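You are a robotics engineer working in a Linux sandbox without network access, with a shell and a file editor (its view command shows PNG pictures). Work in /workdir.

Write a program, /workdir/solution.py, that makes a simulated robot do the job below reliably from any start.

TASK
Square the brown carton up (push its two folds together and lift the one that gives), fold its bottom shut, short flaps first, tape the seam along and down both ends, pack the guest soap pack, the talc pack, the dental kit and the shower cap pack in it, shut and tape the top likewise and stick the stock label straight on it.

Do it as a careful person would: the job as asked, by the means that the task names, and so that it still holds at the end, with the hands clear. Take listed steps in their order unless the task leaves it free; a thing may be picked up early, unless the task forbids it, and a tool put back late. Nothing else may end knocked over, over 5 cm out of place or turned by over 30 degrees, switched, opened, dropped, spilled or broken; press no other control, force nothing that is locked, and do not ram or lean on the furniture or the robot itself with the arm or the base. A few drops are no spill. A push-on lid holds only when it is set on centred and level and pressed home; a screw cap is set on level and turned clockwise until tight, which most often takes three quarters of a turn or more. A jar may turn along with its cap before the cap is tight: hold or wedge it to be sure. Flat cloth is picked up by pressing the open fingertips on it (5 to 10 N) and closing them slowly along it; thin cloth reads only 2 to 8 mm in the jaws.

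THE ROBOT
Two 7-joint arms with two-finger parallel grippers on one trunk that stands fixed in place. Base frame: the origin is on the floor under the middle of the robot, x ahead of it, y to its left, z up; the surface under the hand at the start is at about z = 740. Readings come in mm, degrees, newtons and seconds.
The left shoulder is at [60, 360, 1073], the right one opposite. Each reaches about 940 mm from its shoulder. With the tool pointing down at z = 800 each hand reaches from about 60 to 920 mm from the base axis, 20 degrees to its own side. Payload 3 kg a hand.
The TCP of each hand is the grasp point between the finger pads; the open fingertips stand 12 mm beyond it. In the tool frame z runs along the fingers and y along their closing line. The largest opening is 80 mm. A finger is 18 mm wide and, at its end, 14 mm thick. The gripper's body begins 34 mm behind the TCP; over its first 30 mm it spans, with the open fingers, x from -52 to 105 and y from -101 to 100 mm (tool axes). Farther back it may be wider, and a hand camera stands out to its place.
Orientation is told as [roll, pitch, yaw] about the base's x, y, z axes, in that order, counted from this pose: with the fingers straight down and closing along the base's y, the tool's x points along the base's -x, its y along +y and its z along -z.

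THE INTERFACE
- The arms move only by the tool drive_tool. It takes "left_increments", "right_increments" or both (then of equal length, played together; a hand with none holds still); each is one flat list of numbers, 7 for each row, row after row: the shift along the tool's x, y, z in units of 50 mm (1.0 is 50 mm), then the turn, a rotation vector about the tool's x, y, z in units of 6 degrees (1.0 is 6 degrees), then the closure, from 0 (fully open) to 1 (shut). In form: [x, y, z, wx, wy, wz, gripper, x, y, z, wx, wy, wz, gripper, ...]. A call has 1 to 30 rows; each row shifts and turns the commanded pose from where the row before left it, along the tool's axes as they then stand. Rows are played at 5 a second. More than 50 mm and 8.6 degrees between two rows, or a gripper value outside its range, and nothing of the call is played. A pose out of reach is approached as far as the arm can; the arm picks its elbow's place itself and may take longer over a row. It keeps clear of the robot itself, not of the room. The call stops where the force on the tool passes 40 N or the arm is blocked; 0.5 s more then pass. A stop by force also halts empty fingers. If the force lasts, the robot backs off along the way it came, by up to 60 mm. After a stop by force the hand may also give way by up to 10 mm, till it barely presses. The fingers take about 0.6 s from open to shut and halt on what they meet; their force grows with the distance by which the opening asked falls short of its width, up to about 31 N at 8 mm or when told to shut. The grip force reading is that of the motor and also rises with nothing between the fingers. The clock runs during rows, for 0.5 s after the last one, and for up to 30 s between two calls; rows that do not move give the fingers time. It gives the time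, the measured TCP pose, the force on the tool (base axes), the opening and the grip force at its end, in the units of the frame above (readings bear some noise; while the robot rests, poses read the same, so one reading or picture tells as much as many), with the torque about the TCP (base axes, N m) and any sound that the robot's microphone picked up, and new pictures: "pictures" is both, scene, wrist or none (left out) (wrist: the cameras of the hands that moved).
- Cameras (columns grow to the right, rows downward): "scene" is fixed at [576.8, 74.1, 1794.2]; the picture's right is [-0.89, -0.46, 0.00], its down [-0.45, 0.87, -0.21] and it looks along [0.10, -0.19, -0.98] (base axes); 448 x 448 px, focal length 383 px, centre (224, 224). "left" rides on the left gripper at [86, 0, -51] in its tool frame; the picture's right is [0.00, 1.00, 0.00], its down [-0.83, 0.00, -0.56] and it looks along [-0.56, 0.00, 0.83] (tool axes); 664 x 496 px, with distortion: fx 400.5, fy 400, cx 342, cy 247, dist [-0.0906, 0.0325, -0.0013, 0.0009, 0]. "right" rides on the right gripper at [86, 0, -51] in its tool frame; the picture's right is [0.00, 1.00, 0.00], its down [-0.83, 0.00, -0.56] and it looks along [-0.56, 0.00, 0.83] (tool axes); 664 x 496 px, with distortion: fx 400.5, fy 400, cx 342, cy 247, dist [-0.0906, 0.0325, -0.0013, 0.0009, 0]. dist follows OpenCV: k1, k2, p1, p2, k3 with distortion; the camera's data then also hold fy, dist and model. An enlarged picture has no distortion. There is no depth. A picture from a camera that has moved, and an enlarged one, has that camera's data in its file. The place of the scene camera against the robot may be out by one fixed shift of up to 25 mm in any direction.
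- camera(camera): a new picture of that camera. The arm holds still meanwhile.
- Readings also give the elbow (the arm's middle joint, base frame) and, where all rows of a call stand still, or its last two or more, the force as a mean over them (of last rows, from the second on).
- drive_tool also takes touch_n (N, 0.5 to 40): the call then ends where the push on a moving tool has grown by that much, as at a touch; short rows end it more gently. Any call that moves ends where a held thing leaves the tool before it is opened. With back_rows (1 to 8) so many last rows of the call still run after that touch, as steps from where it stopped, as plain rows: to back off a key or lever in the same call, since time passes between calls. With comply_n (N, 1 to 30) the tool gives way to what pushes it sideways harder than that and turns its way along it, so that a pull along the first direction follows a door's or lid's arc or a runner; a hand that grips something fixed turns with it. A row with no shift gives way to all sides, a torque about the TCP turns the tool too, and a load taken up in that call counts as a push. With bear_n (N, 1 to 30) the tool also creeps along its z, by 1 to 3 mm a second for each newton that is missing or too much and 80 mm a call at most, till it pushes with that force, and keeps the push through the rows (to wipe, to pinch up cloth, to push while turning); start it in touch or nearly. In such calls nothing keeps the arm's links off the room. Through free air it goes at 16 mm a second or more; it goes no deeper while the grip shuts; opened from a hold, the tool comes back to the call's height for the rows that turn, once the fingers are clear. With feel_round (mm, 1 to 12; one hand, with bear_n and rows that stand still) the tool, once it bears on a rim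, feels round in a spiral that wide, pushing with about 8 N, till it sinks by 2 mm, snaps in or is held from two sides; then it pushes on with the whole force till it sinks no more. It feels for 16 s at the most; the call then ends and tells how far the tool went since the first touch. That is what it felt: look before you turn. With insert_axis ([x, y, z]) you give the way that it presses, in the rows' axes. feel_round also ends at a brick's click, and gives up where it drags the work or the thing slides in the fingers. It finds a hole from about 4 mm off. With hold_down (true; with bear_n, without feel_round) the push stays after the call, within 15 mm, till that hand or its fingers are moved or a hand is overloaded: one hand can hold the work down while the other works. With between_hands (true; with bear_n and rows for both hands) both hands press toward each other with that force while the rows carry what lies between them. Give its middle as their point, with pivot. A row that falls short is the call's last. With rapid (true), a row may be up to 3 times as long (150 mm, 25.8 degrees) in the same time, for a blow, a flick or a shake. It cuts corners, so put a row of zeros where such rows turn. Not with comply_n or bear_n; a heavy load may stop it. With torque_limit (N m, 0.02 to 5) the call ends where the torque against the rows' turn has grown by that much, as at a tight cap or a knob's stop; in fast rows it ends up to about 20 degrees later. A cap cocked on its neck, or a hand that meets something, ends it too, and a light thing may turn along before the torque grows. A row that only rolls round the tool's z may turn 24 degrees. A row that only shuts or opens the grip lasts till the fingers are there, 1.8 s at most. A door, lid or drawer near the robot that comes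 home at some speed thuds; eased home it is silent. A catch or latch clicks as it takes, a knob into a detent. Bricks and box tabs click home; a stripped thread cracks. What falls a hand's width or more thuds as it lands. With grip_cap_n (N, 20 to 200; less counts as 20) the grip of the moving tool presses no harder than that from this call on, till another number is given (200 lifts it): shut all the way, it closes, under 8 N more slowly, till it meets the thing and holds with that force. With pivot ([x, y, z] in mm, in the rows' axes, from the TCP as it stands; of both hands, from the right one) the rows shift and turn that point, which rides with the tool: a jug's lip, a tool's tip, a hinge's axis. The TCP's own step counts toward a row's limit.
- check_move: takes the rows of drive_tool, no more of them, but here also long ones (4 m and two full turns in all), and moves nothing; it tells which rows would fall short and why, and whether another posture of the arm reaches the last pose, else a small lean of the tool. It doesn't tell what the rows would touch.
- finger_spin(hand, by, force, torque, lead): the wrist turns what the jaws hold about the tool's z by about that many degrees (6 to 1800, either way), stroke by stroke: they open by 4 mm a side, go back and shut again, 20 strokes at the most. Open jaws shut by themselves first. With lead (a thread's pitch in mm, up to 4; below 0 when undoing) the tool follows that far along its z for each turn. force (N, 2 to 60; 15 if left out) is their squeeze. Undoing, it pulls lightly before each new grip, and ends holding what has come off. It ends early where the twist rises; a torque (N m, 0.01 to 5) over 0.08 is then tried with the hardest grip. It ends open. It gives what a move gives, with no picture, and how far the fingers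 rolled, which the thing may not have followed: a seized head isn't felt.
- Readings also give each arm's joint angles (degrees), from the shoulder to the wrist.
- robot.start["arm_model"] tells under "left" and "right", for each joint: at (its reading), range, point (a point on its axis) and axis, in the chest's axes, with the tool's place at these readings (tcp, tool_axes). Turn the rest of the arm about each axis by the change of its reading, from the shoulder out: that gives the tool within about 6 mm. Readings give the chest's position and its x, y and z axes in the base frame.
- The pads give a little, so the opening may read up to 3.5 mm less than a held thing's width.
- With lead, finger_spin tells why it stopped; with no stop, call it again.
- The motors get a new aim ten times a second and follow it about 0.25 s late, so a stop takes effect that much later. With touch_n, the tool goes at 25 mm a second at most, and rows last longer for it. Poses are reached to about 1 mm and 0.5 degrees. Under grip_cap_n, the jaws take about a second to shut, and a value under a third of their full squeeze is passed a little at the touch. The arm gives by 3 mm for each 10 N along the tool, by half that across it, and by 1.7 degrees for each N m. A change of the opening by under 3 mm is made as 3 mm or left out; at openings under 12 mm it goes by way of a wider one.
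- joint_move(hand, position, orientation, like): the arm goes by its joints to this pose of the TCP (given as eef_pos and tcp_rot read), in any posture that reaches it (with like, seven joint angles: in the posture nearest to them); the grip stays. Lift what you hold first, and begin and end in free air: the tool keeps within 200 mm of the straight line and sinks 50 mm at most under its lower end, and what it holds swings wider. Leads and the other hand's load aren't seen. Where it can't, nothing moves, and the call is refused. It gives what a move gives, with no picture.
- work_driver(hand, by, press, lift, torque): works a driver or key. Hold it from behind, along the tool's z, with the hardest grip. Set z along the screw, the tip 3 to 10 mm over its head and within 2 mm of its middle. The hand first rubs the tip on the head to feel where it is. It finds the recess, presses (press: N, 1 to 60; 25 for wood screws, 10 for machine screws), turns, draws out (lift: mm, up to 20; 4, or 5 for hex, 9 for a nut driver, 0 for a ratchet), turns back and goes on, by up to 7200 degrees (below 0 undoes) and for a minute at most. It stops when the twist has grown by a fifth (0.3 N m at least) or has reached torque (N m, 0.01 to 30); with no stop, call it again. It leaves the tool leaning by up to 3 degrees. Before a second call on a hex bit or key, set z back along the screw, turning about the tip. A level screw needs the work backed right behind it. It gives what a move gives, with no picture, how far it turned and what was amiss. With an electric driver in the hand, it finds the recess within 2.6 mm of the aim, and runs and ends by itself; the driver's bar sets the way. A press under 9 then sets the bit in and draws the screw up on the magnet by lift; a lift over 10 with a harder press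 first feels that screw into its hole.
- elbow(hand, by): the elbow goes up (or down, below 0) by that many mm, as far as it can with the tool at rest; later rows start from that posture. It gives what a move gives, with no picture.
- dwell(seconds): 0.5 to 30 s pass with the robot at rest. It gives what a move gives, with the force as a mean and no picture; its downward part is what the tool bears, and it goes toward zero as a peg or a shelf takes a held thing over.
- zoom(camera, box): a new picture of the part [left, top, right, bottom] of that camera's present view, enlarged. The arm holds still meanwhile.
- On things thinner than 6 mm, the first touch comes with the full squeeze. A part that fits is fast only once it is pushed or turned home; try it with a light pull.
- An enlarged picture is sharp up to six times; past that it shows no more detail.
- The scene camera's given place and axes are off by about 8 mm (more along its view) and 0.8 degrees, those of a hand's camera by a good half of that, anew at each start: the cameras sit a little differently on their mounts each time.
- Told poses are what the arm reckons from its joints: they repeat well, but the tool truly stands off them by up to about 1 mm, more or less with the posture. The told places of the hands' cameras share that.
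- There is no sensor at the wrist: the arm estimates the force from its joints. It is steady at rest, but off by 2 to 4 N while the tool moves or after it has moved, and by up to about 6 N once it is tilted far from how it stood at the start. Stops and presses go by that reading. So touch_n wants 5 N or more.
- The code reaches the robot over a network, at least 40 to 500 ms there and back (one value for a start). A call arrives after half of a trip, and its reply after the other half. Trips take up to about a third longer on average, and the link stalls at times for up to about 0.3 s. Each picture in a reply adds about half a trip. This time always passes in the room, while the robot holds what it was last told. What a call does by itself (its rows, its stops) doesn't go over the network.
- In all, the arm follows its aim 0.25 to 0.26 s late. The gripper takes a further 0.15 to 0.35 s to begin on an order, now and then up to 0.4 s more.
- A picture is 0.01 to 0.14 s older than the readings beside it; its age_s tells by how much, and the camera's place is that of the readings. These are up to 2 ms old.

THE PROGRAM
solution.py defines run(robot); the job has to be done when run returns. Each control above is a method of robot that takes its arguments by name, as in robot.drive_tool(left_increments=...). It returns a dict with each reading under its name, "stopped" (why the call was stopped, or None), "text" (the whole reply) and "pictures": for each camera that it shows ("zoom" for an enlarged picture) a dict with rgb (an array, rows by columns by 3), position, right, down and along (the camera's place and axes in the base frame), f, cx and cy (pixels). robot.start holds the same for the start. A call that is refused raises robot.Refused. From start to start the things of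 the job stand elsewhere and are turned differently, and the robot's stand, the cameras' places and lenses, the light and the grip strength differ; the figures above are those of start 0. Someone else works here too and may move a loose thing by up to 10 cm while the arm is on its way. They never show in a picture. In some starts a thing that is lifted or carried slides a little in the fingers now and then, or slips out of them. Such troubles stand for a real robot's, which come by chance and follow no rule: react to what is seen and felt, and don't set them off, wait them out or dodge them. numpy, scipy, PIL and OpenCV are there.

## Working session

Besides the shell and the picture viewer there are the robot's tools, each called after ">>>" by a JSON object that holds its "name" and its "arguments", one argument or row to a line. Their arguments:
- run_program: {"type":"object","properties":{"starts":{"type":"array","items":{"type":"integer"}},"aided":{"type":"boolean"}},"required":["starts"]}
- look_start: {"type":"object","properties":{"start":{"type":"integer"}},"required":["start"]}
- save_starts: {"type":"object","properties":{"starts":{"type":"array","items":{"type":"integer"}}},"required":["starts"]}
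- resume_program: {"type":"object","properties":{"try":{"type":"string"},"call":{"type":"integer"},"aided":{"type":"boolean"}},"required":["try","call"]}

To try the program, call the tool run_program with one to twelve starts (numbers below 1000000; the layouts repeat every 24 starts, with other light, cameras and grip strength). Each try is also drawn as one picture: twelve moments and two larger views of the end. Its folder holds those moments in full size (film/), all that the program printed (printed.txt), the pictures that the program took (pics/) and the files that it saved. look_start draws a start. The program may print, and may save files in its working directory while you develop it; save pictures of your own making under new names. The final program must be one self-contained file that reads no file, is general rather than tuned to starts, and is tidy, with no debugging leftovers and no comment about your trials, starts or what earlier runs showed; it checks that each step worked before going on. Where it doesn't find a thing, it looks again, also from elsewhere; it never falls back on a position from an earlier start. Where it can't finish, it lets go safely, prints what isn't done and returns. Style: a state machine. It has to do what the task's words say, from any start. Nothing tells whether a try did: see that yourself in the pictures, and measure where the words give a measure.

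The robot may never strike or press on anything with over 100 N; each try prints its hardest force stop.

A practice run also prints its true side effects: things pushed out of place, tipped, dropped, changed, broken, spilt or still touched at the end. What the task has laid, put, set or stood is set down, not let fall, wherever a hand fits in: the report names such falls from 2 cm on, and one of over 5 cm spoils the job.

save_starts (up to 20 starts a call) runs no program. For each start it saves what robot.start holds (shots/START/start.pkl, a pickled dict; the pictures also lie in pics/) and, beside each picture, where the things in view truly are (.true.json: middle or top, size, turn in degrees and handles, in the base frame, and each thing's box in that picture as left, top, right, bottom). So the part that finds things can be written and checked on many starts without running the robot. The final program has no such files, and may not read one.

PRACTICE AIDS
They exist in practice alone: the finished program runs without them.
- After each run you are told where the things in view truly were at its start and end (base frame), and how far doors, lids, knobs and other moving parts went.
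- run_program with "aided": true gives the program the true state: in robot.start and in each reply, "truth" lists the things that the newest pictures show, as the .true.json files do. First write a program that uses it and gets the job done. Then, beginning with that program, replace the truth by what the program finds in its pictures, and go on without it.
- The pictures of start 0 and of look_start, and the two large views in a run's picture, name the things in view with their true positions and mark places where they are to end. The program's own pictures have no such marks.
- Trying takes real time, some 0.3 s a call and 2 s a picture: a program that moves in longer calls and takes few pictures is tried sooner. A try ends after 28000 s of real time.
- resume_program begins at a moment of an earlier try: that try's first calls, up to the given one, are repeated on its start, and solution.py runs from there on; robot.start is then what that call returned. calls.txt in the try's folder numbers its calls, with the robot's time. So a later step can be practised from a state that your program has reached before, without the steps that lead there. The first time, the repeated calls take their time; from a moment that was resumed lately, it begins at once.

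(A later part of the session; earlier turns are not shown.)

>>> {"name": "run_program", "arguments": {
  "starts": [138,100,101,102,103,104,105,106,107,108,109,110],
  "aided": false
}}

```text
start 138: the program ran to its end; ended at 950 s after 443 calls; force stops 0; side effects: none; picture: runs/098_start138/film.png
truly, at the start (base frame, mm): brown carton middle [724.0, -234.0, 742.0], turned -102.0 degrees; guest soap pack middle [649.0, -10.0, 756.0], turned -104.0 degrees; brown carton inside top [680.0, -225.0, 818.0], turned -102.0 degrees; talc pack middle [741.0, 210.0, 757.0], turned 88.0 degrees; dental kit middle [776.0, 35.0, 754.0], turned 141.0 degrees; shower cap pack middle [620.0, 119.0, 754.0], turned -102.0 degrees; stock label middle [903.0, -31.0, 815.0], turned -93.0 degrees; brown carton back bottom flap middle [606.0, -362.0, 751.0], turned to 0.0 degrees (shut 90.0, open 0.0); brown carton back wall middle [693.0, -381.0, 751.0], turned to 178.0 degrees (shut 90.0, open 0.0); brown carton front bottom flap middle [637.0, -216.0, 742.0], turned to 0.0 degrees (shut 90.0, open 0.0); brown carton left bottom flap middle [648.0, -182.0, 748.0], turned to 0.0 degrees (shut 90.0, open 0.0); brown carton left wall middle [731.0, -200.0, 748.0], turned to 2.0 degrees (shut 90.0, open 0.0); brown carton back top flap middle [780.0, -399.0, 751.0], turned to 0.0 degrees (shut 90.0, open 0.0); brown carton front top flap middle [811.0, -252.0, 742.0], turned to 0.0 degrees (shut 90.0, open 0.0); brown carton left top flap middle [814.0, -217.0, 748.0], turned to 0.0 degrees (shut 90.0, open 0.0)
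truly, at the end (base frame, mm): brown carton middle [666.0, -234.0, 792.0], turned 176.0 degrees; stock label middle [671.0, -123.0, 845.0], turned -95.0 degrees; brown carton back top flap middle [673.0, -118.0, 843.0], turned to 90.2 degrees (shut 90.0, open 0.0); brown carton front top flap middle [668.0, -196.0, 843.0], turned to 90.2 degrees (shut 90.0, open 0.0); brown carton back wall middle [675.0, -80.0, 792.0], turned to 90.8 degrees (shut 90.0, open 0.0); brown carton left top flap middle [744.0, -163.0, 839.0], turned to 89.9 degrees (shut 90.0, open 0.0); brown carton right top flap middle [597.0, -151.0, 839.0], turned to 89.9 degrees (shut 90.0, open 0.0); brown carton left wall middle [782.0, -165.0, 792.0], turned to 89.2 degrees (shut 90.0, open 0.0); brown carton right wall middle [559.0, -148.0, 792.0], turned to 89.2 degrees (shut 90.0, open 0.0); brown carton front bottom flap middle [668.0, -196.0, 742.0], turned to 90.0 degrees (shut 90.0, open 0.0); label feeder middle [929.0, -32.0, 777.0], turned -93.0 degrees; blue tape gun middle [833.0, -652.0, 769.0], turned 24.0 degrees
truly, parts that move: brown carton back bottom flap turns from 90 (shut) to 0 (open) degrees: 0 at the start, 0 to 90.3 on the way, 90 at the end; brown carton back wall turns from 90 (shut) to 0 (open) degrees: 178 at the start, 45 to 178 on the way, 90.8 at the end; brown carton front bottom flap turns from 90 (shut) to 0 (open) degrees: 0 at the start, 0 to 90.3 on the way, 90 at the end; brown carton left bottom flap turns from 90 (shut) to 0 (open) degrees: 0 at the start, 0 to 142.4 on the way, 89.7 at the end; brown carton left wall turns from 90 (shut) to 0 (open) degrees: 2 at the start, 2 to 135 on the way, 89.2 at the end; brown carton back top flap turns from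 90 (shut) to 0 (open) degrees: 0 at the start, -74.9 to 90.3 on the way, 90.2 at the end; brown carton front top flap turns from 90 (shut) to 0 (open) degrees: 0 at the start, -72.9 to 90.3 on the way, 90.2 at the end; brown carton left top flap turns from 90 (shut) to 0 (open) degrees: 0 at the start, -75.6 to 138.7 on the way, 89.9 at the end
Trouble in clear_space: the dental kit is not in the fingers

start 100: the program ran to its end; ended at 988 s after 422 calls; force stops 0; side effects: none; picture: runs/098_start100/film.png
truly, at the start (base frame, mm): brown carton middle [510.0, -219.0, 742.0], turned -82.0 degrees; guest soap pack middle [460.0, -28.0, 756.0], turned 89.0 degrees; brown carton inside top [466.0, -226.0, 818.0], turned -82.0 degrees; talc pack middle [662.0, 81.0, 757.0], turned 75.0 degrees; dental kit middle [489.0, 94.0, 754.0], turned -167.0 degrees; shower cap pack middle [530.0, 218.0, 754.0], turned -41.0 degrees; stock label middle [719.0, -51.0, 815.0], turned -127.0 degrees; brown carton back bottom flap middle [443.0, -380.0, 751.0], turned to 0.0 degrees (shut 90.0, open 0.0); brown carton back wall middle [531.0, -368.0, 751.0], turned to 178.0 degrees (shut 90.0, open 0.0); brown carton back top flap middle [619.0, -355.0, 751.0], turned to 0.0 degrees (shut 90.0, open 0.0); brown carton front bottom flap middle [422.0, -232.0, 742.0], turned to 0.0 degrees (shut 90.0, open 0.0); brown carton left bottom flap middle [421.0, -197.0, 748.0], turned to 0.0 degrees (shut 90.0, open 0.0); brown carton left wall middle [505.0, -185.0, 748.0], turned to 2.0 degrees (shut 90.0, open 0.0); brown carton front top flap middle [598.0, -207.0, 742.0], turned to 0.0 degrees (shut 90.0, open 0.0); brown carton left top flap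 middle [589.0, -172.0, 748.0], turned to 0.0 degrees (shut 90.0, open 0.0); label feeder middle [740.0, -66.0, 777.0], turned -127.0 degrees
truly, at the end (base frame, mm): brown carton middle [577.0, -313.0, 792.0], turned -163.0 degrees; stock label middle [556.0, -200.0, 845.0], turned -73.0 degrees; brown carton front top flap middle [566.0, -276.0, 843.0], turned to 90.1 degrees (shut 90.0, open 0.0); brown carton back top flap middle [543.0, -203.0, 843.0], turned to 90.3 degrees (shut 90.0, open 0.0); brown carton back wall middle [532.0, -166.0, 792.0], turned to 90.7 degrees (shut 90.0, open 0.0); brown carton left top flap middle [625.0, -219.0, 839.0], turned to 89.9 degrees (shut 90.0, open 0.0); brown carton right top flap middle [484.0, -260.0, 839.0], turned to 89.9 degrees (shut 90.0, open 0.0); blue tape gun middle [594.0, -583.0, 769.0], turned 3.0 degrees; brown carton left wall middle [661.0, -207.0, 792.0], turned to 89.3 degrees (shut 90.0, open 0.0); brown carton right wall middle [447.0, -272.0, 792.0], turned to 89.3 degrees (shut 90.0, open 0.0); brown carton front bottom flap middle [566.0, -276.0, 742.0], turned to 90.0 degrees (shut 90.0, open 0.0); brown carton back bottom flap middle [543.0, -203.0, 742.0], turned to 90.0 degrees (shut 90.0, open 0.0); label feeder middle [740.0, -66.0, 777.0], turned -127.0 degrees
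truly, parts that move: brown carton back bottom flap turns from 90 (shut) to 0 (open) degrees: 0 at the start, 0 to 90.3 on the way, 90 at the end; brown carton back wall turns from 90 (shut) to 0 (open) degrees: 178 at the start, 45 to 178 on the way, 90.7 at the end; brown carton back top flap turns from 90 (shut) to 0 (open) degrees: 0 at the start, -76.3 to 90.3 on the way, 90.3 at the end; brown carton front bottom flap turns from 90 (shut) to 0 (open) degrees: 0 at the start, 0 to 90.3 on the way, 90 at the end; brown carton left bottom flap turns from 90 (shut) to 0 (open) degrees: 0 at the start, 0 to 142.6 on the way, 89.7 at the end; brown carton left wall turns from 90 (shut) to 0 (open) degrees: 2 at the start, 2 to 135 on the way, 89.3 at the end; brown carton front top flap turns from 90 (shut) to 0 (open) degrees: 0 at the start, -73.8 to 90.3 on the way, 90.1 at the end; brown carton left top flap turns from 90 (shut) to 0 (open) degrees: 0 at the start, -75 to 138.7 on the way, 89.9 at the end

start 101: the program ran to its end; ended at 908 s after 414 calls; force stops 0; side effects: none; picture: runs/098_start101/film.png
truly, at the start (base frame, mm): brown carton middle [690.0, -199.0, 742.0], turned -75.0 degrees; guest soap pack middle [602.0, -16.0, 756.0], turned -75.0 degrees; brown carton inside top [647.0, -211.0, 818.0], turned -75.0 degrees; talc pack middle [665.0, 276.0, 757.0], turned 142.0 degrees; dental kit middle [676.0, 85.0, 754.0], turned -8.0 degrees; shower cap pack middle [560.0, 112.0, 754.0], turned 180.0 degrees; stock label middle [839.0, 35.0, 815.0], turned -67.0 degrees; brown carton left bottom flap middle [599.0, -187.0, 748.0], turned to 0.0 degrees (shut 90.0, open 0.0); brown carton front bottom flap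 middle [604.0, -222.0, 742.0], turned to 0.0 degrees (shut 90.0, open 0.0); brown carton back bottom flap middle [642.0, -367.0, 751.0], turned to 0.0 degrees (shut 90.0, open 0.0); brown carton left wall middle [681.0, -165.0, 748.0], turned to 2.0 degrees (shut 90.0, open 0.0); brown carton back wall middle [728.0, -345.0, 751.0], turned to 178.0 degrees (shut 90.0, open 0.0); brown carton left top flap middle [764.0, -144.0, 748.0], turned to 0.0 degrees (shut 90.0, open 0.0); brown carton front top flap middle [776.0, -177.0, 742.0], turned to 0.0 degrees (shut 90.0, open 0.0); brown carton back top flap middle [814.0, -322.0, 751.0], turned to 0.0 degrees (shut 90.0, open 0.0)
truly, at the end (base frame, mm): brown carton middle [618.0, -264.0, 792.0], turned -179.0 degrees; stock label middle [610.0, -149.0, 845.0], turned -89.0 degrees; brown carton front top flap middle [617.0, -226.0, 843.0], turned to 90.1 degrees (shut 90.0, open 0.0); brown carton back top flap middle [613.0, -148.0, 843.0], turned to 90.2 degrees (shut 90.0, open 0.0); brown carton back wall middle [612.0, -110.0, 792.0], turned to 90.8 degrees (shut 90.0, open 0.0); brown carton left top flap middle [689.0, -186.0, 839.0], turned to 89.9 degrees (shut 90.0, open 0.0); brown carton right top flap middle [541.0, -188.0, 839.0], turned to 89.9 degrees (shut 90.0, open 0.0); brown carton left wall middle [727.0, -184.0, 792.0], turned to 89.2 degrees (shut 90.0, open 0.0); brown carton right wall middle [503.0, -189.0, 792.0], turned to 89.2 degrees (shut 90.0, open 0.0); brown carton front bottom flap middle [617.0, -226.0, 742.0], turned to 90.0 degrees (shut 90.0, open 0.0); brown carton back bottom flap middle [613.0, -148.0, 742.0], turned to 90.0 degrees (shut 90.0, open 0.0); label feeder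 middle [862.0, 45.0, 777.0], turned -67.0 degrees; blue tape gun middle [680.0, -614.0, 769.0], turned -4.0 degrees; leaflet middle [1004.0, -329.0, 873.0], turned -103.0 degrees
truly, parts that move: brown carton left bottom flap turns from 90 (shut) to 0 (open) degrees: 0 at the start, 0 to 144.8 on the way, 89.7 at the end; brown carton front bottom flap turns from 90 (shut) to 0 (open) degrees: 0 at the start, 0 to 90.3 on the way, 90 at the end; brown carton back bottom flap turns from 90 (shut) to 0 (open) degrees: 0 at the start, 0 to 90.3 on the way, 90 at the end; brown carton left wall turns from 90 (shut) to 0 (open) degrees: 2 at the start, 2 to 135 on the way, 89.2 at the end; brown carton back wall turns from 90 (shut) to 0 (open) degrees: 178 at the start, 45 to 178 on the way, 90.8 at the end; brown carton left top flap turns from 90 (shut) to 0 (open) degrees: 0 at the start, -74.7 to 138.7 on the way, 89.9 at the end; brown carton front top flap turns from 90 (shut) to 0 (open) degrees: 0 at the start, -75.1 to 90.3 on the way, 90.1 at the end; brown carton back top flap turns from 90 (shut) to 0 (open) degrees: 0 at the start, -73.9 to 90.3 on the way, 90.2 at the end

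start 102: the program ran to its end; ended at 982 s after 432 calls; force stops 0; side effects: none; picture: runs/098_start102/film.png
truly, at the start (base frame, mm): brown carton middle [594.0, -94.0, 742.0], turned -78.0 degrees; guest soap pack middle [638.0, 109.0, 756.0], turned 29.0 degrees; brown carton inside top [551.0, -104.0, 818.0], turned -78.0 degrees; talc pack middle [518.0, 127.0, 757.0], turned -121.0 degrees; dental kit middle [556.0, 240.0, 754.0], turned -16.0 degrees; shower cap pack middle [693.0, 293.0, 754.0], turned 89.0 degrees; stock label middle [818.0, 93.0, 815.0], turned -61.0 degrees; brown carton back bottom flap middle [538.0, -259.0, 751.0], turned to 0.0 degrees (shut 90.0, open 0.0); brown carton front bottom flap middle [508.0, -113.0, 742.0], turned to 0.0 degrees (shut 90.0, open 0.0); brown carton left bottom flap middle [504.0, -78.0, 748.0], turned to 0.0 degrees (shut 90.0, open 0.0); brown carton back wall middle [625.0, -241.0, 751.0], turned to 178.0 degrees (shut 90.0, open 0.0); brown carton left wall middle [587.0, -60.0, 748.0], turned to 2.0 degrees (shut 90.0, open 0.0); brown carton back top flap middle [712.0, -223.0, 751.0], turned to 0.0 degrees (shut 90.0, open 0.0); brown carton front top flap middle [681.0, -76.0, 742.0], turned to 0.0 degrees (shut 90.0, open 0.0); brown carton left top flap middle [670.0, -43.0, 748.0], turned to 0.0 degrees (shut 90.0, open 0.0); label feeder middle [840.0, 106.0, 777.0], turned -61.0 degrees
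truly, at the end (base frame, mm): brown carton middle [617.0, -224.0, 792.0], turned -179.0 degrees; stock label middle [622.0, -111.0, 845.0], turned -88.0 degrees; brown carton back top flap middle [612.0, -109.0, 843.0], turned to 90.2 degrees (shut 90.0, open 0.0); brown carton front top flap middle [616.0, -186.0, 843.0], turned to 90.2 degrees (shut 90.0, open 0.0); brown carton back wall middle [611.0, -71.0, 792.0], turned to 91.0 degrees (shut 90.0, open 0.0); brown carton left top flap middle [688.0, -146.0, 839.0], turned to 89.9 degrees (shut 90.0, open 0.0); brown carton right top flap middle [540.0, -148.0, 839.0], turned to 89.9 degrees (shut 90.0, open 0.0); blue tape gun middle [706.0, -499.0, 769.0], turned 4.0 degrees; brown carton left wall middle [726.0, -145.0, 792.0], turned to 89.0 degrees (shut 90.0, open 0.0); brown carton right wall middle [502.0, -150.0, 792.0], turned to 89.0 degrees (shut 90.0, open 0.0); brown carton back bottom flap middle [612.0, -109.0, 742.0], turned to 90.0 degrees (shut 90.0, open 0.0); brown carton front bottom flap middle [616.0, -186.0, 742.0], turned to 90.0 degrees (shut 90.0, open 0.0); label feeder middle [841.0, 105.0, 777.0], turned -60.0 degrees
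truly, parts that move: brown carton back bottom flap turns from 90 (shut) to 0 (open) degrees: 0 at the start, 0 to 90.3 on the way, 90 at the end; brown carton front bottom flap turns from 90 (shut) to 0 (open) degrees: 0 at the start, -0.1 to 90.3 on the way, 90 at the end; brown carton left bottom flap turns from 90 (shut) to 0 (open) degrees: 0 at the start, 0 to 142.8 on the way, 89.7 at the end; brown carton back wall turns from 90 (shut) to 0 (open) degrees: 178 at the start, 45 to 178 on the way, 91 at the end; brown carton left wall turns from 90 (shut) to 0 (open) degrees: 2 at the start, 2 to 135 on the way, 89 at the end; brown carton back top flap turns from 90 (shut) to 0 (open) degrees: 0 at the start, -74.8 to 90.3 on the way, 90.2 at the end; brown carton front top flap turns from 90 (shut) to 0 (open) degrees: 0 at the start, -73.8 to 90.3 on the way, 90.2 at the end; brown carton left top flap turns from 90 (shut) to 0 (open) degrees: 0 at the start, -75.1 to 138.7 on the way, 89.9 at the end
Trouble in clear_space: the fingers met something beside the talc pack

start 103: the program ran to its end; ended at 1151 s after 541 calls; force stops 0; side effects: none; picture: runs/098_start103/film.png
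truly, at the start (base frame, mm): brown carton middle [720.0, -225.0, 742.0], turned -90.0 degrees; guest soap pack middle [597.0, 54.0, 756.0], turned 110.0 degrees; brown carton inside top [675.0, -225.0, 818.0], turned -90.0 degrees; talc pack middle [730.0, 175.0, 757.0], turned 173.0 degrees; dental kit middle [731.0, -37.0, 754.0], turned 31.0 degrees; shower cap pack middle [564.0, 163.0, 754.0], turned -40.0 degrees; stock label middle [845.0, 0.0, 815.0], turned -90.0 degrees; brown carton back bottom flap middle [631.0, -375.0, 751.0], turned to 0.0 degrees (shut 90.0, open 0.0); brown carton front bottom flap middle [631.0, -225.0, 742.0], turned to 0.0 degrees (shut 90.0, open 0.0); brown carton left bottom flap middle [635.0, -190.0, 748.0], turned to 0.0 degrees (shut 90.0, open 0.0); brown carton right bottom flap middle [635.0, -410.0, 744.0], turned to -0.0 degrees (shut 90.0, open 0.0); brown carton back wall middle [720.0, -375.0, 751.0], turned to 178.0 degrees (shut 90.0, open 0.0); brown carton left wall middle [720.0, -190.0, 748.0], turned to 2.0 degrees (shut 90.0, open 0.0); label feeder middle [871.0, 0.0, 777.0], turned -90.0 degrees
truly, at the end (base frame, mm): brown carton middle [640.0, -246.0, 792.0], turned -179.0 degrees; stock label middle [645.0, -133.0, 845.0], turned -89.0 degrees; brown carton back top flap middle [635.0, -131.0, 843.0], turned to 90.2 degrees (shut 90.0, open 0.0); brown carton front top flap middle [639.0, -208.0, 843.0], turned to 90.2 degrees (shut 90.0, open 0.0); brown carton back wall middle [634.0, -92.0, 792.0], turned to 90.6 degrees (shut 90.0, open 0.0); brown carton left top flap middle [711.0, -168.0, 839.0], turned to 89.9 degrees (shut 90.0, open 0.0); brown carton right top flap middle [563.0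, -171.0, 839.0], turned to 89.9 degrees (shut 90.0, open 0.0); brown carton left wall middle [749.0, -166.0, 792.0], turned to 89.4 degrees (shut 90.0, open 0.0); brown carton right wall middle [525.0, -172.0, 792.0], turned to 89.4 degrees (shut 90.0, open 0.0); brown carton back bottom flap middle [635.0, -131.0, 742.0], turned to 90.0 degrees (shut 90.0, open 0.0); brown carton front bottom flap middle [639.0, -208.0, 742.0], turned to 90.0 degrees (shut 90.0, open 0.0); label feeder middle [871.0, -1.0, 777.0], turned -90.0 degrees; blue tape gun middle [737.0, -640.0, 769.0], turned 9.0 degrees
truly, parts that move: brown carton back bottom flap turns from 90 (shut) to 0 (open) degrees: 0 at the start, 0 to 90.3 on the way, 90 at the end; brown carton front bottom flap turns from 90 (shut) to 0 (open) degrees: 0 at the start, -0.2 to 90.3 on the way, 90 at the end; brown carton left bottom flap turns from 90 (shut) to 0 (open) degrees: 0 at the start, 0 to 142.2 on the way, 89.7 at the end; brown carton right bottom flap turns from 90 (shut) to 0 (open) degrees: -0 at the start, -0 to 143 on the way, 89.7 at the end; brown carton back wall turns from 90 (shut) to 0 (open) degrees: 178 at the start, 45 to 178 on the way, 90.6 at the end; brown carton left wall turns from 90 (shut) to 0 (open) degrees: 2 at the start, 2 to 135 on the way, 89.4 at the end; brown carton right wall turns from 90 (shut) to 0 (open) degrees: 2 at the start, 2 to 135 on the way, 89.4 at the end; brown carton left top flap turns from 90 (shut) to 0 (open) degrees: 0 at the start, -75.7 to 138.7 on the way, 89.9 at the end
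Trouble in clear_space: stopped in row 4 (left hand): the held thing left the tool; the commanded pose is now the measured one
Trouble in tape: stopped in row 14 (right hand): the held thing left the tool; the commanded pose is now the measured one
Trouble in tape: stopped in row 8 (right hand): the held thing left the tool; the commanded pose is now the measured one

start 104: the program ran to its end; ended at 638 s after 319 calls; force stops 1, the hardest at 40 N; side effects: none; picture: runs/098_start104/film.png
truly, at the start (base frame, mm): brown carton middle [720.0, -225.0, 742.0], turned -90.0 degrees; guest soap pack middle [591.0, 10.0, 756.0], turned 14.0 degrees; brown carton inside top [675.0, -225.0, 818.0], turned -90.0 degrees; talc pack middle [849.0, 150.0, 757.0], turned -114.0 degrees; dental kit middle [690.0, 10.0, 754.0], turned -93.0 degrees; shower cap pack middle [732.0, 177.0, 754.0], turned 44.0 degrees; stock label middle [845.0, 0.0, 815.0], turned -90.0 degrees; brown carton back bottom flap middle [631.0, -375.0, 751.0], turned to 0.0 degrees (shut 90.0, open 0.0); brown carton front bottom flap middle [631.0, -225.0, 742.0], turned to 0.0 degrees (shut 90.0, open 0.0); brown carton left bottom flap middle [635.0, -190.0, 748.0], turned to 0.0 degrees (shut 90.0, open 0.0); brown carton back wall middle [720.0, -375.0, 751.0], turned to 178.0 degrees (shut 90.0, open 0.0); brown carton left wall middle [720.0, -190.0, 748.0], turned to 2.0 degrees (shut 90.0, open 0.0); brown carton back top flap middle [809.0, -375.0, 751.0], turned to 0.0 degrees (shut 90.0, open 0.0); brown carton front top flap middle [809.0, -225.0, 742.0], turned to 0.0 degrees (shut 90.0, open 0.0); brown carton left top flap middle [805.0, -190.0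, 748.0], turned to 0.0 degrees (shut 90.0, open 0.0); label feeder middle [871.0, 0.0, 777.0], turned -90.0 degrees
truly, at the end (base frame, mm): brown carton middle [626.0, -88.0, 866.0], turned -180.0 degrees; guest soap pack middle [592.0, 140.0, 756.0], turned 0.0 degrees; talc pack middle [819.0, 202.0, 757.0], turned -113.0 degrees; dental kit middle [611.0, 240.0, 754.0], turned -180.0 degrees; shower cap pack middle [732.0, 177.0, 754.0], turned 44.0 degrees; stock label middle [845.0, 0.0, 815.0], turned -90.0 degrees; brown carton left bottom flap middle [698.0, -163.0, 914.0], turned to 88.4 degrees (shut 90.0, open 0.0); brown carton left wall middle [737.0, -164.0, 866.0], turned to 88.3 degrees (shut 90.0, open 0.0); brown carton back bottom flap middle [623.0, -211.0, 940.0], turned to 53.1 degrees (shut 90.0, open 0.0); brown carton front bottom flap middle [627.0, -118.0, 940.0], turned to 53.2 degrees (shut 90.0, open 0.0); brown carton back wall middle [623.0, -241.0, 866.0], turned to 91.7 degrees (shut 90.0, open 0.0); brown carton left top flap middle [737.0, -164.0, 782.0], turned to 0.0 degrees (shut 90.0, open 0.0); brown carton right bottom flap middle [551.0, -166.0, 914.0], turned to 88.4 degrees (shut 90.0, open 0.0); blue tape gun middle [963.0, -165.0, 767.0], turned -93.0 degrees; label feeder middle [871.0, 0.0, 777.0], turned -90.0 degrees; brown carton front top flap middle [626.0, -88.0, 778.0], turned to 1.2 degrees (shut 90.0, open 0.0)
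truly, parts that move: brown carton back bottom flap turns from 90 (shut) to 0 (open) degrees: 0 at the start, 0 to 90.2 on the way, 53.1 at the end; brown carton front bottom flap turns from 90 (shut) to 0 (open) degrees: 0 at the start, 0 to 90.3 on the way, 53.2 at the end; brown carton left bottom flap turns from 90 (shut) to 0 (open) degrees: 0 at the start, 0 to 141.8 on the way, 88.4 at the end; brown carton back wall turns from 90 (shut) to 0 (open) degrees: 178 at the start, 45 to 178 on the way, 91.7 at the end; brown carton left wall turns from 90 (shut) to 0 (open) degrees: 2 at the start, 2 to 135 on the way, 88.3 at the end; brown carton back top flap turns from 90 (shut) to 0 (open) degrees: 0 at the start, 0 to 1.5 on the way, 1 at the end; brown carton front top flap turns from 90 (shut) to 0 (open) degrees: 0 at the start, 0 to 1.2 on the way, 1.2 at the end; brown carton left top flap turns from 90 (shut) to 0 (open) degrees: 0 at the start, 0 to 0 on the way, 0 at the end
Trouble in clear_space: stopped in row 5 (left hand): the held thing left the tool; the commanded pose is now the measured one
Trouble in tape: the gun has slipped in the fingers
Trouble in recover: stopped in row 10 (right hand): the held thing left the tool; the commanded pose is now the measured one
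Trouble in rake_gun: a hand cannot reach its place
Trouble in rake_gun: a hand cannot reach its place
Trouble in rake_gun: the gun's roll is out of sight or out of reach
Trouble in rake_gun: the gun's roll is out of sight or out of reach
Trouble in rake_gun: the gun's roll is out of sight or out of reach
Trouble in rake_gun: the gun's roll is out of sight or out of reach
Not done: shut and tape the bottom; pack the talc pack; pack the guest soap pack; pack the shower cap pack; pack the dental kit; shut and tape the top; stick the label on

start 105: the program ran to its end; ended at 937 s after 428 calls; force stops 0; side effects: none; picture: runs/098_start105/film.png
truly, at the start (base frame, mm): brown carton middle [658.0, -192.0, 742.0], turned -72.0 degrees; guest soap pack middle [776.0, 188.0, 756.0], turned 74.0 degrees; brown carton inside top [616.0, -205.0, 818.0], turned -72.0 degrees; talc pack middle [631.0, 105.0, 757.0], turned -171.0 degrees; dental kit middle [675.0, 0.0, 754.0], turned 168.0 degrees; shower cap pack middle [671.0, 191.0, 754.0], turned 153.0 degrees; stock label middle [877.0, 26.0, 815.0], turned -94.0 degrees; brown carton left bottom flap middle [567.0, -184.0, 748.0], turned to 0.0 degrees (shut 90.0, open 0.0); brown carton front bottom flap middle [574.0, -219.0, 742.0], turned to 0.0 degrees (shut 90.0, open 0.0); brown carton back bottom flap middle [619.0, -362.0, 751.0], turned to 0.0 degrees (shut 90.0, open 0.0); brown carton left wall middle [648.0, -158.0, 748.0], turned to 2.0 degrees (shut 90.0, open 0.0); brown carton back wall middle [704.0, -335.0, 751.0], turned to 178.0 degrees (shut 90.0, open 0.0); brown carton left top flap middle [728.0, -133.0, 748.0], turned to 0.0 degrees (shut 90.0, open 0.0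); brown carton front top flap middle [743.0, -165.0, 742.0], turned to 0.0 degrees (shut 90.0, open 0.0); label feeder middle [902.0, 24.0, 777.0], turned -94.0 degrees; brown carton back top flap middle [789.0, -308.0, 751.0], turned to 0.0 degrees (shut 90.0, open 0.0)
truly, at the end (base frame, mm): brown carton middle [650.0, -220.0, 792.0], turned -179.0 degrees; stock label middle [652.0, -107.0, 845.0], turned -89.0 degrees; brown carton front top flap middle [649.0, -181.0, 843.0], turned to 90.1 degrees (shut 90.0, open 0.0); brown carton back top flap middle [645.0, -104.0, 843.0], turned to 90.2 degrees (shut 90.0, open 0.0); brown carton back wall middle [644.0, -66.0, 792.0], turned to 91.1 degrees (shut 90.0, open 0.0); brown carton left top flap middle [721.0, -142.0, 839.0], turned to 89.9 degrees (shut 90.0, open 0.0); brown carton right top flap middle [574.0, -144.0, 839.0], turned to 89.9 degrees (shut 90.0, open 0.0); brown carton right wall middle [535.0, -145.0, 792.0], turned to 88.9 degrees (shut 90.0, open 0.0); brown carton left wall middle [759.0, -140.0, 792.0], turned to 88.9 degrees (shut 90.0, open 0.0); brown carton back bottom flap middle [645.0, -104.0, 742.0], turned to 90.0 degrees (shut 90.0, open 0.0); label feeder middle [903.0, 24.0, 777.0], turned -94.0 degrees; blue tape gun middle [734.0, -621.0, 769.0], turned 10.0 degrees; leaflet middle [1038.0, -338.0, 873.0], turned -83.0 degrees
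truly, parts that move: brown carton left bottom flap turns from 90 (shut) to 0 (open) degrees: 0 at the start, 0 to 143.6 on the way, 89.7 at the end; brown carton front bottom flap turns from 90 (shut) to 0 (open) degrees: 0 at the start, 0 to 90.3 on the way, 90 at the end; brown carton back bottom flap turns from 90 (shut) to 0 (open) degrees: 0 at the start, 0 to 90.3 on the way, 90 at the end; brown carton left wall turns from 90 (shut) to 0 (open) degrees: 2 at the start, 2 to 135 on the way, 88.9 at the end; brown carton back wall turns from 90 (shut) to 0 (open) degrees: 178 at the start, 45 to 178 on the way, 91.1 at the end; brown carton left top flap turns from 90 (shut) to 0 (open) degrees: 0 at the start, -76 to 138.8 on the way, 89.9 at the end; brown carton front top flap turns from 90 (shut) to 0 (open) degrees: 0 at the start, -73.9 to 90.3 on the way, 90.1 at the end; brown carton back top flap turns from 90 (shut) to 0 (open) degrees: 0 at the start, -75.3 to 90.3 on the way, 90.2 at the end

start 106: the program ran to its end; ended at 954 s after 419 calls; force stops 0; side effects: none; picture: runs/098_start106/film.png
truly, at the start (base frame, mm): brown carton middle [661.0, -234.0, 742.0], turned -55.0 degrees; guest soap pack middle [592.0, -32.0, 756.0], turned -85.0 degrees; brown carton inside top [625.0, -259.0, 818.0], turned -55.0 degrees; talc pack middle [775.0, 177.0, 757.0], turned -136.0 degrees; dental kit middle [729.0, -5.0, 754.0], turned -152.0 degrees; shower cap pack middle [671.0, 158.0, 754.0], turned 59.0 degrees; stock label middle [864.0, -8.0, 815.0], turned -92.0 degrees; brown carton left bottom flap middle [572.0, -254.0, 748.0], turned to 0.0 degrees (shut 90.0, open 0.0); brown carton front bottom flap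 middle [588.0, -285.0, 742.0], turned to 0.0 degrees (shut 90.0, open 0.0); brown carton left wall middle [641.0, -205.0, 748.0], turned to 2.0 degrees (shut 90.0, open 0.0); brown carton back bottom flap middle [674.0, -408.0, 751.0], turned to 0.0 degrees (shut 90.0, open 0.0); brown carton left top flap middle [711.0, -157.0, 748.0], turned to 0.0 degrees (shut 90.0, open 0.0); brown carton back wall middle [747.0, -357.0, 751.0], turned to 178.0 degrees (shut 90.0, open 0.0); brown carton front top flap middle [734.0, -183.0, 742.0], turned to 0.0 degrees (shut 90.0, open 0.0); label feeder middle [890.0, -9.0, 777.0], turned -92.0 degrees; brown carton back top flap middle [820.0, -306.0, 751.0], turned to 0.0 degrees (shut 90.0, open 0.0)
truly, at the end (base frame, mm): brown carton middle [642.0, -229.0, 792.0], turned -179.0 degrees; stock label middle [650.0, -117.0, 845.0], turned -89.0 degrees; brown carton back top flap middle [640.0, -114.0, 843.0], turned to 90.2 degrees (shut 90.0, open 0.0); brown carton front top flap middle [642.0, -191.0, 843.0], turned to 90.2 degrees (shut 90.0, open 0.0); brown carton back wall middle [639.0, -76.0, 792.0], turned to 90.5 degrees (shut 90.0, open 0.0); brown carton left top flap middle [714.0, -152.0, 839.0], turned to 89.9 degrees (shut 90.0, open 0.0); brown carton right top flap middle [567.0, -153.0, 839.0], turned to 89.9 degrees (shut 90.0, open 0.0); brown carton left wall middle [752.0, -151.0, 792.0], turned to 89.5 degrees (shut 90.0, open 0.0); brown carton right wall middle [529.0, -154.0, 792.0], turned to 89.5 degrees (shut 90.0, open 0.0); brown carton back bottom flap middle [640.0, -114.0, 742.0], turned to 90.0 degrees (shut 90.0, open 0.0); brown carton front bottom flap middle [642.0, -191.0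, 742.0], turned to 90.0 degrees (shut 90.0, open 0.0); label feeder middle [891.0, -9.0, 777.0], turned -92.0 degrees; blue tape gun middle [818.0, -560.0, 769.0], turned 36.0 degrees
truly, parts that move: brown carton left bottom flap turns from 90 (shut) to 0 (open) degrees: 0 at the start, 0 to 141.8 on the way, 89.7 at the end; brown carton front bottom flap turns from 90 (shut) to 0 (open) degrees: 0 at the start, -0.3 to 90.3 on the way, 90 at the end; brown carton left wall turns from 90 (shut) to 0 (open) degrees: 2 at the start, 2 to 135 on the way, 89.5 at the end; brown carton back bottom flap turns from 90 (shut) to 0 (open) degrees: 0 at the start, 0 to 90.3 on the way, 90 at the end; brown carton left top flap turns from 90 (shut) to 0 (open) degrees: 0 at the start, -74.6 to 138.6 on the way, 89.9 at the end; brown carton back wall turns from 90 (shut) to 0 (open) degrees: 178 at the start, 45 to 178 on the way, 90.5 at the end; brown carton front top flap turns from 90 (shut) to 0 (open) degrees: 0 at the start, -73.4 to 90.3 on the way, 90.2 at the end; brown carton back top flap turns from 90 (shut) to 0 (open) degrees: 0 at the start, -74.1 to 90.3 on the way, 90.2 at the end

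start 107: the program ran to its end; ended at 1532 s after 765 calls; force stops 0; side effects: none; picture: runs/098_start107/film.png
truly, at the start (base frame, mm): brown carton middle [670.0, -225.0, 742.0], turned -90.0 degrees; guest soap pack middle [571.0, -33.0, 756.0], turned -84.0 degrees; brown carton inside top [625.0, -225.0, 818.0], turned -90.0 degrees; talc pack middle [740.0, 181.0, 757.0], turned -56.0 degrees; dental kit middle [597.0, 138.0, 754.0], turned 81.0 degrees; shower cap pack middle [510.0, 119.0, 754.0], turned 9.0 degrees; stock label middle [795.0, 0.0, 815.0], turned -90.0 degrees; brown carton back bottom flap middle [581.0, -375.0, 751.0], turned to 0.0 degrees (shut 90.0, open 0.0); brown carton front bottom flap middle [581.0, -225.0, 742.0], turned to 0.0 degrees (shut 90.0, open 0.0); brown carton left bottom flap middle [585.0, -190.0, 748.0], turned to 0.0 degrees (shut 90.0, open 0.0); brown carton back wall middle [670.0, -375.0, 751.0], turned to 178.0 degrees (shut 90.0, open 0.0); brown carton left wall middle [670.0, -190.0, 748.0], turned to 2.0 degrees (shut 90.0, open 0.0); brown carton back top flap middle [759.0, -375.0, 751.0], turned to 0.0 degrees (shut 90.0, open 0.0); brown carton front top flap middle [759.0, -225.0, 742.0], turned to 0.0 degrees (shut 90.0, open 0.0); brown carton left top flap middle [755.0, -190.0, 748.0], turned to 0.0 degrees (shut 90.0, open 0.0); blue tape gun middle [684.0, -636.0, 769.0], turned 10.0 degrees
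truly, at the end (base frame, mm): brown carton middle [603.0, -255.0, 792.0], turned -174.0 degrees; stock label middle [594.0, -141.0, 845.0], turned -84.0 degrees; brown carton front top flap middle [599.0, -217.0, 843.0], turned to 90.1 degrees (shut 90.0, open 0.0); brown carton back top flap middle [588.0, -141.0, 843.0], turned to 90.2 degrees (shut 90.0, open 0.0); brown carton back wall middle [583.0, -103.0, 792.0], turned to 91.1 degrees (shut 90.0, open 0.0); brown carton left top flap middle [666.0, -171.0, 839.0], turned to 89.9 degrees (shut 90.0, open 0.0); brown carton right top flap middle [520.0, -187.0, 839.0], turned to 89.9 degrees (shut 90.0, open 0.0); brown carton left wall middle [704.0, -166.0, 792.0], turned to 88.9 degrees (shut 90.0, open 0.0); brown carton right wall middle [482.0, -191.0, 792.0], turned to 88.9 degrees (shut 90.0, open 0.0); brown carton front bottom flap middle [599.0, -217.0, 742.0], turned to 90.0 degrees (shut 90.0, open 0.0); brown carton back bottom flap middle [588.0, -141.0, 742.0], turned to 90.0 degrees (shut 90.0, open 0.0); label feeder middle [821.0, 0.0, 777.0], turned -90.0 degrees; blue tape gun middle [690.0, -638.0, 769.0], turned 11.0 degrees
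truly, parts that move: brown carton back bottom flap turns from 90 (shut) to 0 (open) degrees: 0 at the start, 0 to 90.3 on the way, 90 at the end; brown carton front bottom flap turns from 90 (shut) to 0 (open) degrees: 0 at the start, -0.1 to 90.3 on the way, 90 at the end; brown carton left bottom flap turns from 90 (shut) to 0 (open) degrees: 0 at the start, 0 to 143.1 on the way, 89.7 at the end; brown carton back wall turns from 90 (shut) to 0 (open) degrees: 178 at the start, 45 to 178 on the way, 91.1 at the end; brown carton left wall turns from 90 (shut) to 0 (open) degrees: 2 at the start, 2 to 135 on the way, 88.9 at the end; brown carton back top flap turns from 90 (shut) to 0 (open) degrees: 0 at the start, -74.9 to 90.3 on the way, 90.2 at the end; brown carton front top flap turns from 90 (shut) to 0 (open) degrees: 0 at the start, -74.7 to 90.3 on the way, 90.1 at the end; brown carton left top flap turns from 90 (shut) to 0 (open) degrees: 0 at the start, -75.3 to 138.8 on the way, 89.9 at the end
Trouble in tape: stopped in row 16 (right hand): the held thing left the tool; the commanded pose is now the measured one
Trouble in tape: stopped in row 6 (right hand): the held thing left the tool; the commanded pose is now the measured one
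Trouble in tape: stopped in row 8 (right hand): the held thing left the tool; the commanded pose is now the measured one
Trouble in tape: stopped in row 8 (right hand): the held thing left the tool; the commanded pose is now the measured one
Trouble in tape: the gun has slipped in the fingers
Trouble in tape: stopped in row 6 (right hand): the held thing left the tool; the commanded pose is now the measured one

start 108: the program ran to its end; ended at 965 s after 445 calls; force stops 0; side effects: none; picture: runs/098_start108/film.png
truly, at the start (base frame, mm): brown carton middle [649.0, -259.0, 742.0], turned -53.0 degrees; guest soap pack middle [628.0, -17.0, 756.0], turned 15.0 degrees; brown carton inside top [614.0, -286.0, 818.0], turned -53.0 degrees; talc pack middle [771.0, 229.0, 757.0], turned -144.0 degrees; dental kit middle [752.0, 30.0, 754.0], turned 83.0 degrees; shower cap pack middle [597.0, 79.0, 754.0], turned -2.0 degrees; stock label middle [838.0, -17.0, 815.0], turned -82.0 degrees; brown carton left bottom flap middle [560.0, -282.0, 748.0], turned to 0.0 degrees (shut 90.0, open 0.0); brown carton front bottom flap middle [578.0, -313.0, 742.0], turned to 0.0 degrees (shut 90.0, open 0.0); brown carton left wall middle [628.0, -231.0, 748.0], turned to 2.0 degrees (shut 90.0, open 0.0); brown carton back bottom flap middle [669.0, -432.0, 751.0], turned to 0.0 degrees (shut 90.0, open 0.0); label feeder middle [864.0, -13.0, 777.0], turned -82.0 degrees; brown carton left top flap middle [695.0, -179.0, 748.0], turned to 0.0 degrees (shut 90.0, open 0.0); brown carton back wall middle [740.0, -378.0, 751.0], turned to 178.0 degrees (shut 90.0, open 0.0); brown carton front top flap middle [720.0, -205.0, 742.0], turned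 to 0.0 degrees (shut 90.0, open 0.0)
truly, at the end (base frame, mm): brown carton middle [645.0, -253.0, 792.0], turned -175.0 degrees; stock label middle [628.0, -140.0, 845.0], turned -85.0 degrees; brown carton front top flap middle [641.0, -214.0, 843.0], turned to 90.1 degrees (shut 90.0, open 0.0); brown carton back top flap middle [632.0, -138.0, 843.0], turned to 90.2 degrees (shut 90.0, open 0.0); brown carton back wall middle [628.0, -100.0, 792.0], turned to 91.0 degrees (shut 90.0, open 0.0); brown carton left top flap middle [710.0, -170.0, 839.0], turned to 89.9 degrees (shut 90.0, open 0.0); brown carton right top flap middle [563.0, -182.0, 839.0], turned to 89.9 degrees (shut 90.0, open 0.0); brown carton left wall middle [748.0, -166.0, 792.0], turned to 89.0 degrees (shut 90.0, open 0.0); brown carton right wall middle [525.0, -186.0, 792.0], turned to 89.0 degrees (shut 90.0, open 0.0); brown carton front bottom flap middle [641.0, -214.0, 742.0], turned to 90.0 degrees (shut 90.0, open 0.0); brown carton back bottom flap middle [632.0, -138.0, 742.0], turned to 90.0 degrees (shut 90.0, open 0.0); label feeder middle [863.0, -13.0, 777.0], turned -82.0 degrees; blue tape gun middle [772.0, -604.0, 769.0], turned 9.0 degrees
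truly, parts that move: brown carton left bottom flap turns from 90 (shut) to 0 (open) degrees: 0 at the start, 0 to 142.1 on the way, 89.7 at the end; brown carton front bottom flap turns from 90 (shut) to 0 (open) degrees: 0 at the start, -0.1 to 90.3 on the way, 90 at the end; brown carton left wall turns from 90 (shut) to 0 (open) degrees: 2 at the start, 2 to 133.8 on the way, 89 at the end; brown carton back bottom flap turns from 90 (shut) to 0 (open) degrees: 0 at the start, 0 to 90.3 on the way, 90 at the end; brown carton left top flap turns from 90 (shut) to 0 (open) degrees: 0 at the start, -75.6 to 138.7 on the way, 89.9 at the end; brown carton back wall turns from 90 (shut) to 0 (open) degrees: 178 at the start, 46.2 to 178 on the way, 91 at the end; brown carton front top flap turns from 90 (shut) to 0 (open) degrees: 0 at the start, -73.3 to 90.3 on the way, 90.1 at the end; brown carton right bottom flap turns from 90 (shut) to 0 (open) degrees: -0 at the start, -0 to 142.4 on the way, 89.7 at the end

start 109: the program ran to its end; ended at 1023 s after 448 calls; force stops 1, the hardest at 40 N; side effects: none; picture: runs/098_start109/film.png
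truly, at the start (base frame, mm): brown carton middle [710.0, -209.0, 742.0], turned -76.0 degrees; guest soap pack middle [509.0, 207.0, 756.0], turned -33.0 degrees; brown carton inside top [667.0, -220.0, 818.0], turned -76.0 degrees; talc pack middle [645.0, 209.0, 757.0], turned -112.0 degrees; dental kit middle [650.0, 11.0, 754.0], turned -108.0 degrees; shower cap pack middle [761.0, 169.0, 754.0], turned -52.0 degrees; stock label middle [768.0, 42.0, 815.0], turned -95.0 degrees; brown carton left bottom flap middle [620.0, -196.0, 748.0], turned to 0.0 degrees (shut 90.0, open 0.0); brown carton front bottom flap middle [624.0, -231.0, 742.0], turned to 0.0 degrees (shut 90.0, open 0.0); brown carton back bottom flap middle [660.0, -376.0, 751.0], turned to 0.0 degrees (shut 90.0, open 0.0); brown carton left wall middle [702.0, -175.0, 748.0], turned to 2.0 degrees (shut 90.0, open 0.0); brown carton back wall middle [746.0, -355.0, 751.0], turned to 178.0 degrees (shut 90.0, open 0.0); label feeder middle [794.0, 40.0, 777.0], turned -95.0 degrees; brown carton left top flap middle [784.0, -155.0, 748.0], turned to 0.0 degrees (shut 90.0, open 0.0); brown carton front top flap middle [797.0, -188.0, 742.0], turned to 0.0 degrees (shut 90.0, open 0.0); brown carton back top flap middle [833.0, -334.0, 751.0], turned to 0.0 degrees (shut 90.0, open 0.0)
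truly, at the end (base frame, mm): brown carton middle [601.0, -243.0, 792.0], turned -175.0 degrees; stock label middle [591.0, -132.0, 845.0], turned -85.0 degrees; brown carton front top flap middle [598.0, -205.0, 843.0], turned to 90.1 degrees (shut 90.0, open 0.0); brown carton back top flap middle [589.0, -128.0, 843.0], turned to 90.2 degrees (shut 90.0, open 0.0); brown carton back wall middle [586.0, -90.0, 792.0], turned to 90.7 degrees (shut 90.0, open 0.0); brown carton left top flap middle [667.0, -161.0, 839.0], turned to 89.9 degrees (shut 90.0, open 0.0); brown carton right top flap middle [520.0, -173.0, 839.0], turned to 89.9 degrees (shut 90.0, open 0.0); brown carton left wall middle [705.0, -157.0, 792.0], turned to 89.3 degrees (shut 90.0, open 0.0); label feeder middle [794.0, 40.0, 777.0], turned -95.0 degrees; brown carton right wall middle [482.0, -177.0, 792.0], turned to 89.3 degrees (shut 90.0, open 0.0); brown carton front bottom flap middle [598.0, -205.0, 742.0], turned to 90.0 degrees (shut 90.0, open 0.0); brown carton back bottom flap middle [589.0, -128.0, 742.0], turned to 90.0 degrees (shut 90.0, open 0.0); blue tape gun middle [691.0, -579.0, 769.0], turned 21.0 degrees
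truly, parts that move: brown carton left bottom flap turns from 90 (shut) to 0 (open) degrees: 0 at the start, 0 to 142.5 on the way, 89.7 at the end; brown carton front bottom flap turns from 90 (shut) to 0 (open) degrees: 0 at the start, -0.4 to 90.3 on the way, 90 at the end; brown carton back bottom flap turns from 90 (shut) to 0 (open) degrees: 0 at the start, 0 to 90.3 on the way, 90 at the end; brown carton left wall turns from 90 (shut) to 0 (open) degrees: 2 at the start, 2 to 135 on the way, 89.3 at the end; brown carton back wall turns from 90 (shut) to 0 (open) degrees: 178 at the start, 45 to 178 on the way, 90.7 at the end; brown carton left top flap turns from 90 (shut) to 0 (open) degrees: 0 at the start, -74.8 to 138.7 on the way, 89.9 at the end; brown carton front top flap turns from 90 (shut) to 0 (open) degrees: 0 at the start, -74 to 90.3 on the way, 90.1 at the end; brown carton back top flap turns from 90 (shut) to 0 (open) degrees: 0 at the start, -74.9 to 90.3 on the way, 90.2 at the end
Trouble in clear_space: stopped in row 3 (left hand): the force on the tool passed its limit at 40 N (the readings are from after the stop); the commanded pose is now the measured one

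start 110: the program ran to its end; ended at 988 s after 421 calls; force stops 0; side effects: none; picture: runs/098_start110/film.png
truly, at the start (base frame, mm): brown carton middle [617.0, -159.0, 742.0], turned -109.0 degrees; guest soap pack middle [512.0, 101.0, 756.0], turned -105.0 degrees; brown carton inside top [575.0, -144.0, 818.0], turned -109.0 degrees; talc pack middle [754.0, 230.0, 757.0], turned 79.0 degrees; dental kit middle [659.0, 90.0, 754.0], turned 25.0 degrees; shower cap pack middle [613.0, 194.0, 754.0], turned -9.0 degrees; stock label middle [801.0, 35.0, 815.0], turned -65.0 degrees; brown carton back bottom flap middle [485.0, -272.0, 751.0], turned to 0.0 degrees (shut 90.0, open 0.0); brown carton back wall middle [569.0, -300.0, 751.0], turned to 178.0 degrees (shut 90.0, open 0.0); brown carton front bottom flap middle [533.0, -130.0, 742.0], turned to 0.0 degrees (shut 90.0, open 0.0); brown carton left bottom flap middle [548.0, -98.0, 748.0], turned to 0.0 degrees (shut 90.0, open 0.0); brown carton left wall middle [629.0, -125.0, 748.0], turned to 2.0 degrees (shut 90.0, open 0.0); brown carton back top flap middle [653.0, -329.0, 751.0], turned to 0.0 degrees (shut 90.0, open 0.0); brown carton front top flap middle [701.0, -187.0, 742.0], turned to 0.0 degrees (shut 90.0, open 0.0); brown carton left top flap middle [709.0, -153.0, 748.0], turned to 0.0 degrees (shut 90.0, open 0.0); label feeder middle [824.0, 47.0, 777.0], turned -65.0 degrees
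truly, at the end (base frame, mm): brown carton middle [612.0, -271.0, 792.0], turned -178.0 degrees; stock label middle [618.0, -158.0, 845.0], turned -87.0 degrees; brown carton front top flap middle [611.0, -233.0, 843.0], turned to 90.2 degrees (shut 90.0, open 0.0); brown carton back top flap middle [605.0, -156.0, 843.0], turned to 90.2 degrees (shut 90.0, open 0.0); brown carton back wall middle [604.0, -118.0, 792.0], turned to 90.9 degrees (shut 90.0, open 0.0); brown carton left top flap middle [682.0, -192.0, 839.0], turned to 89.9 degrees (shut 90.0, open 0.0); brown carton right top flap middle [534.0, -197.0, 839.0], turned to 89.9 degrees (shut 90.0, open 0.0); blue tape gun middle [687.0, -554.0, 769.0], turned 31.0 degrees; brown carton left wall middle [720.0, -190.0, 792.0], turned to 89.1 degrees (shut 90.0, open 0.0); brown carton right wall middle [496.0, -199.0, 792.0], turned to 89.1 degrees (shut 90.0, open 0.0); brown carton front bottom flap middle [611.0, -233.0, 742.0], turned to 90.0 degrees (shut 90.0, open 0.0); label feeder middle [824.0, 46.0, 777.0], turned -65.0 degrees
truly, parts that move: brown carton back bottom flap turns from 90 (shut) to 0 (open) degrees: 0 at the start, 0 to 90.3 on the way, 90 at the end; brown carton back wall turns from 90 (shut) to 0 (open) degrees: 178 at the start, 45 to 178 on the way, 90.9 at the end; brown carton front bottom flap turns from 90 (shut) to 0 (open) degrees: 0 at the start, -0.1 to 90.3 on the way, 90 at the end; brown carton left bottom flap turns from 90 (shut) to 0 (open) degrees: 0 at the start, 0 to 142.7 on the way, 89.7 at the end; brown carton left wall turns from 90 (shut) to 0 (open) degrees: 2 at the start, 2 to 135 on the way, 89.1 at the end; brown carton back top flap turns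 from 90 (shut) to 0 (open) degrees: 0 at the start, -75 to 90.3 on the way, 90.2 at the end; brown carton front top flap turns from 90 (shut) to 0 (open) degrees: 0 at the start, -74.1 to 90.3 on the way, 90.2 at the end; brown carton left top flap turns from 90 (shut) to 0 (open) degrees: 0 at the start, -75.5 to 138.7 on the way, 89.9 at the end
```

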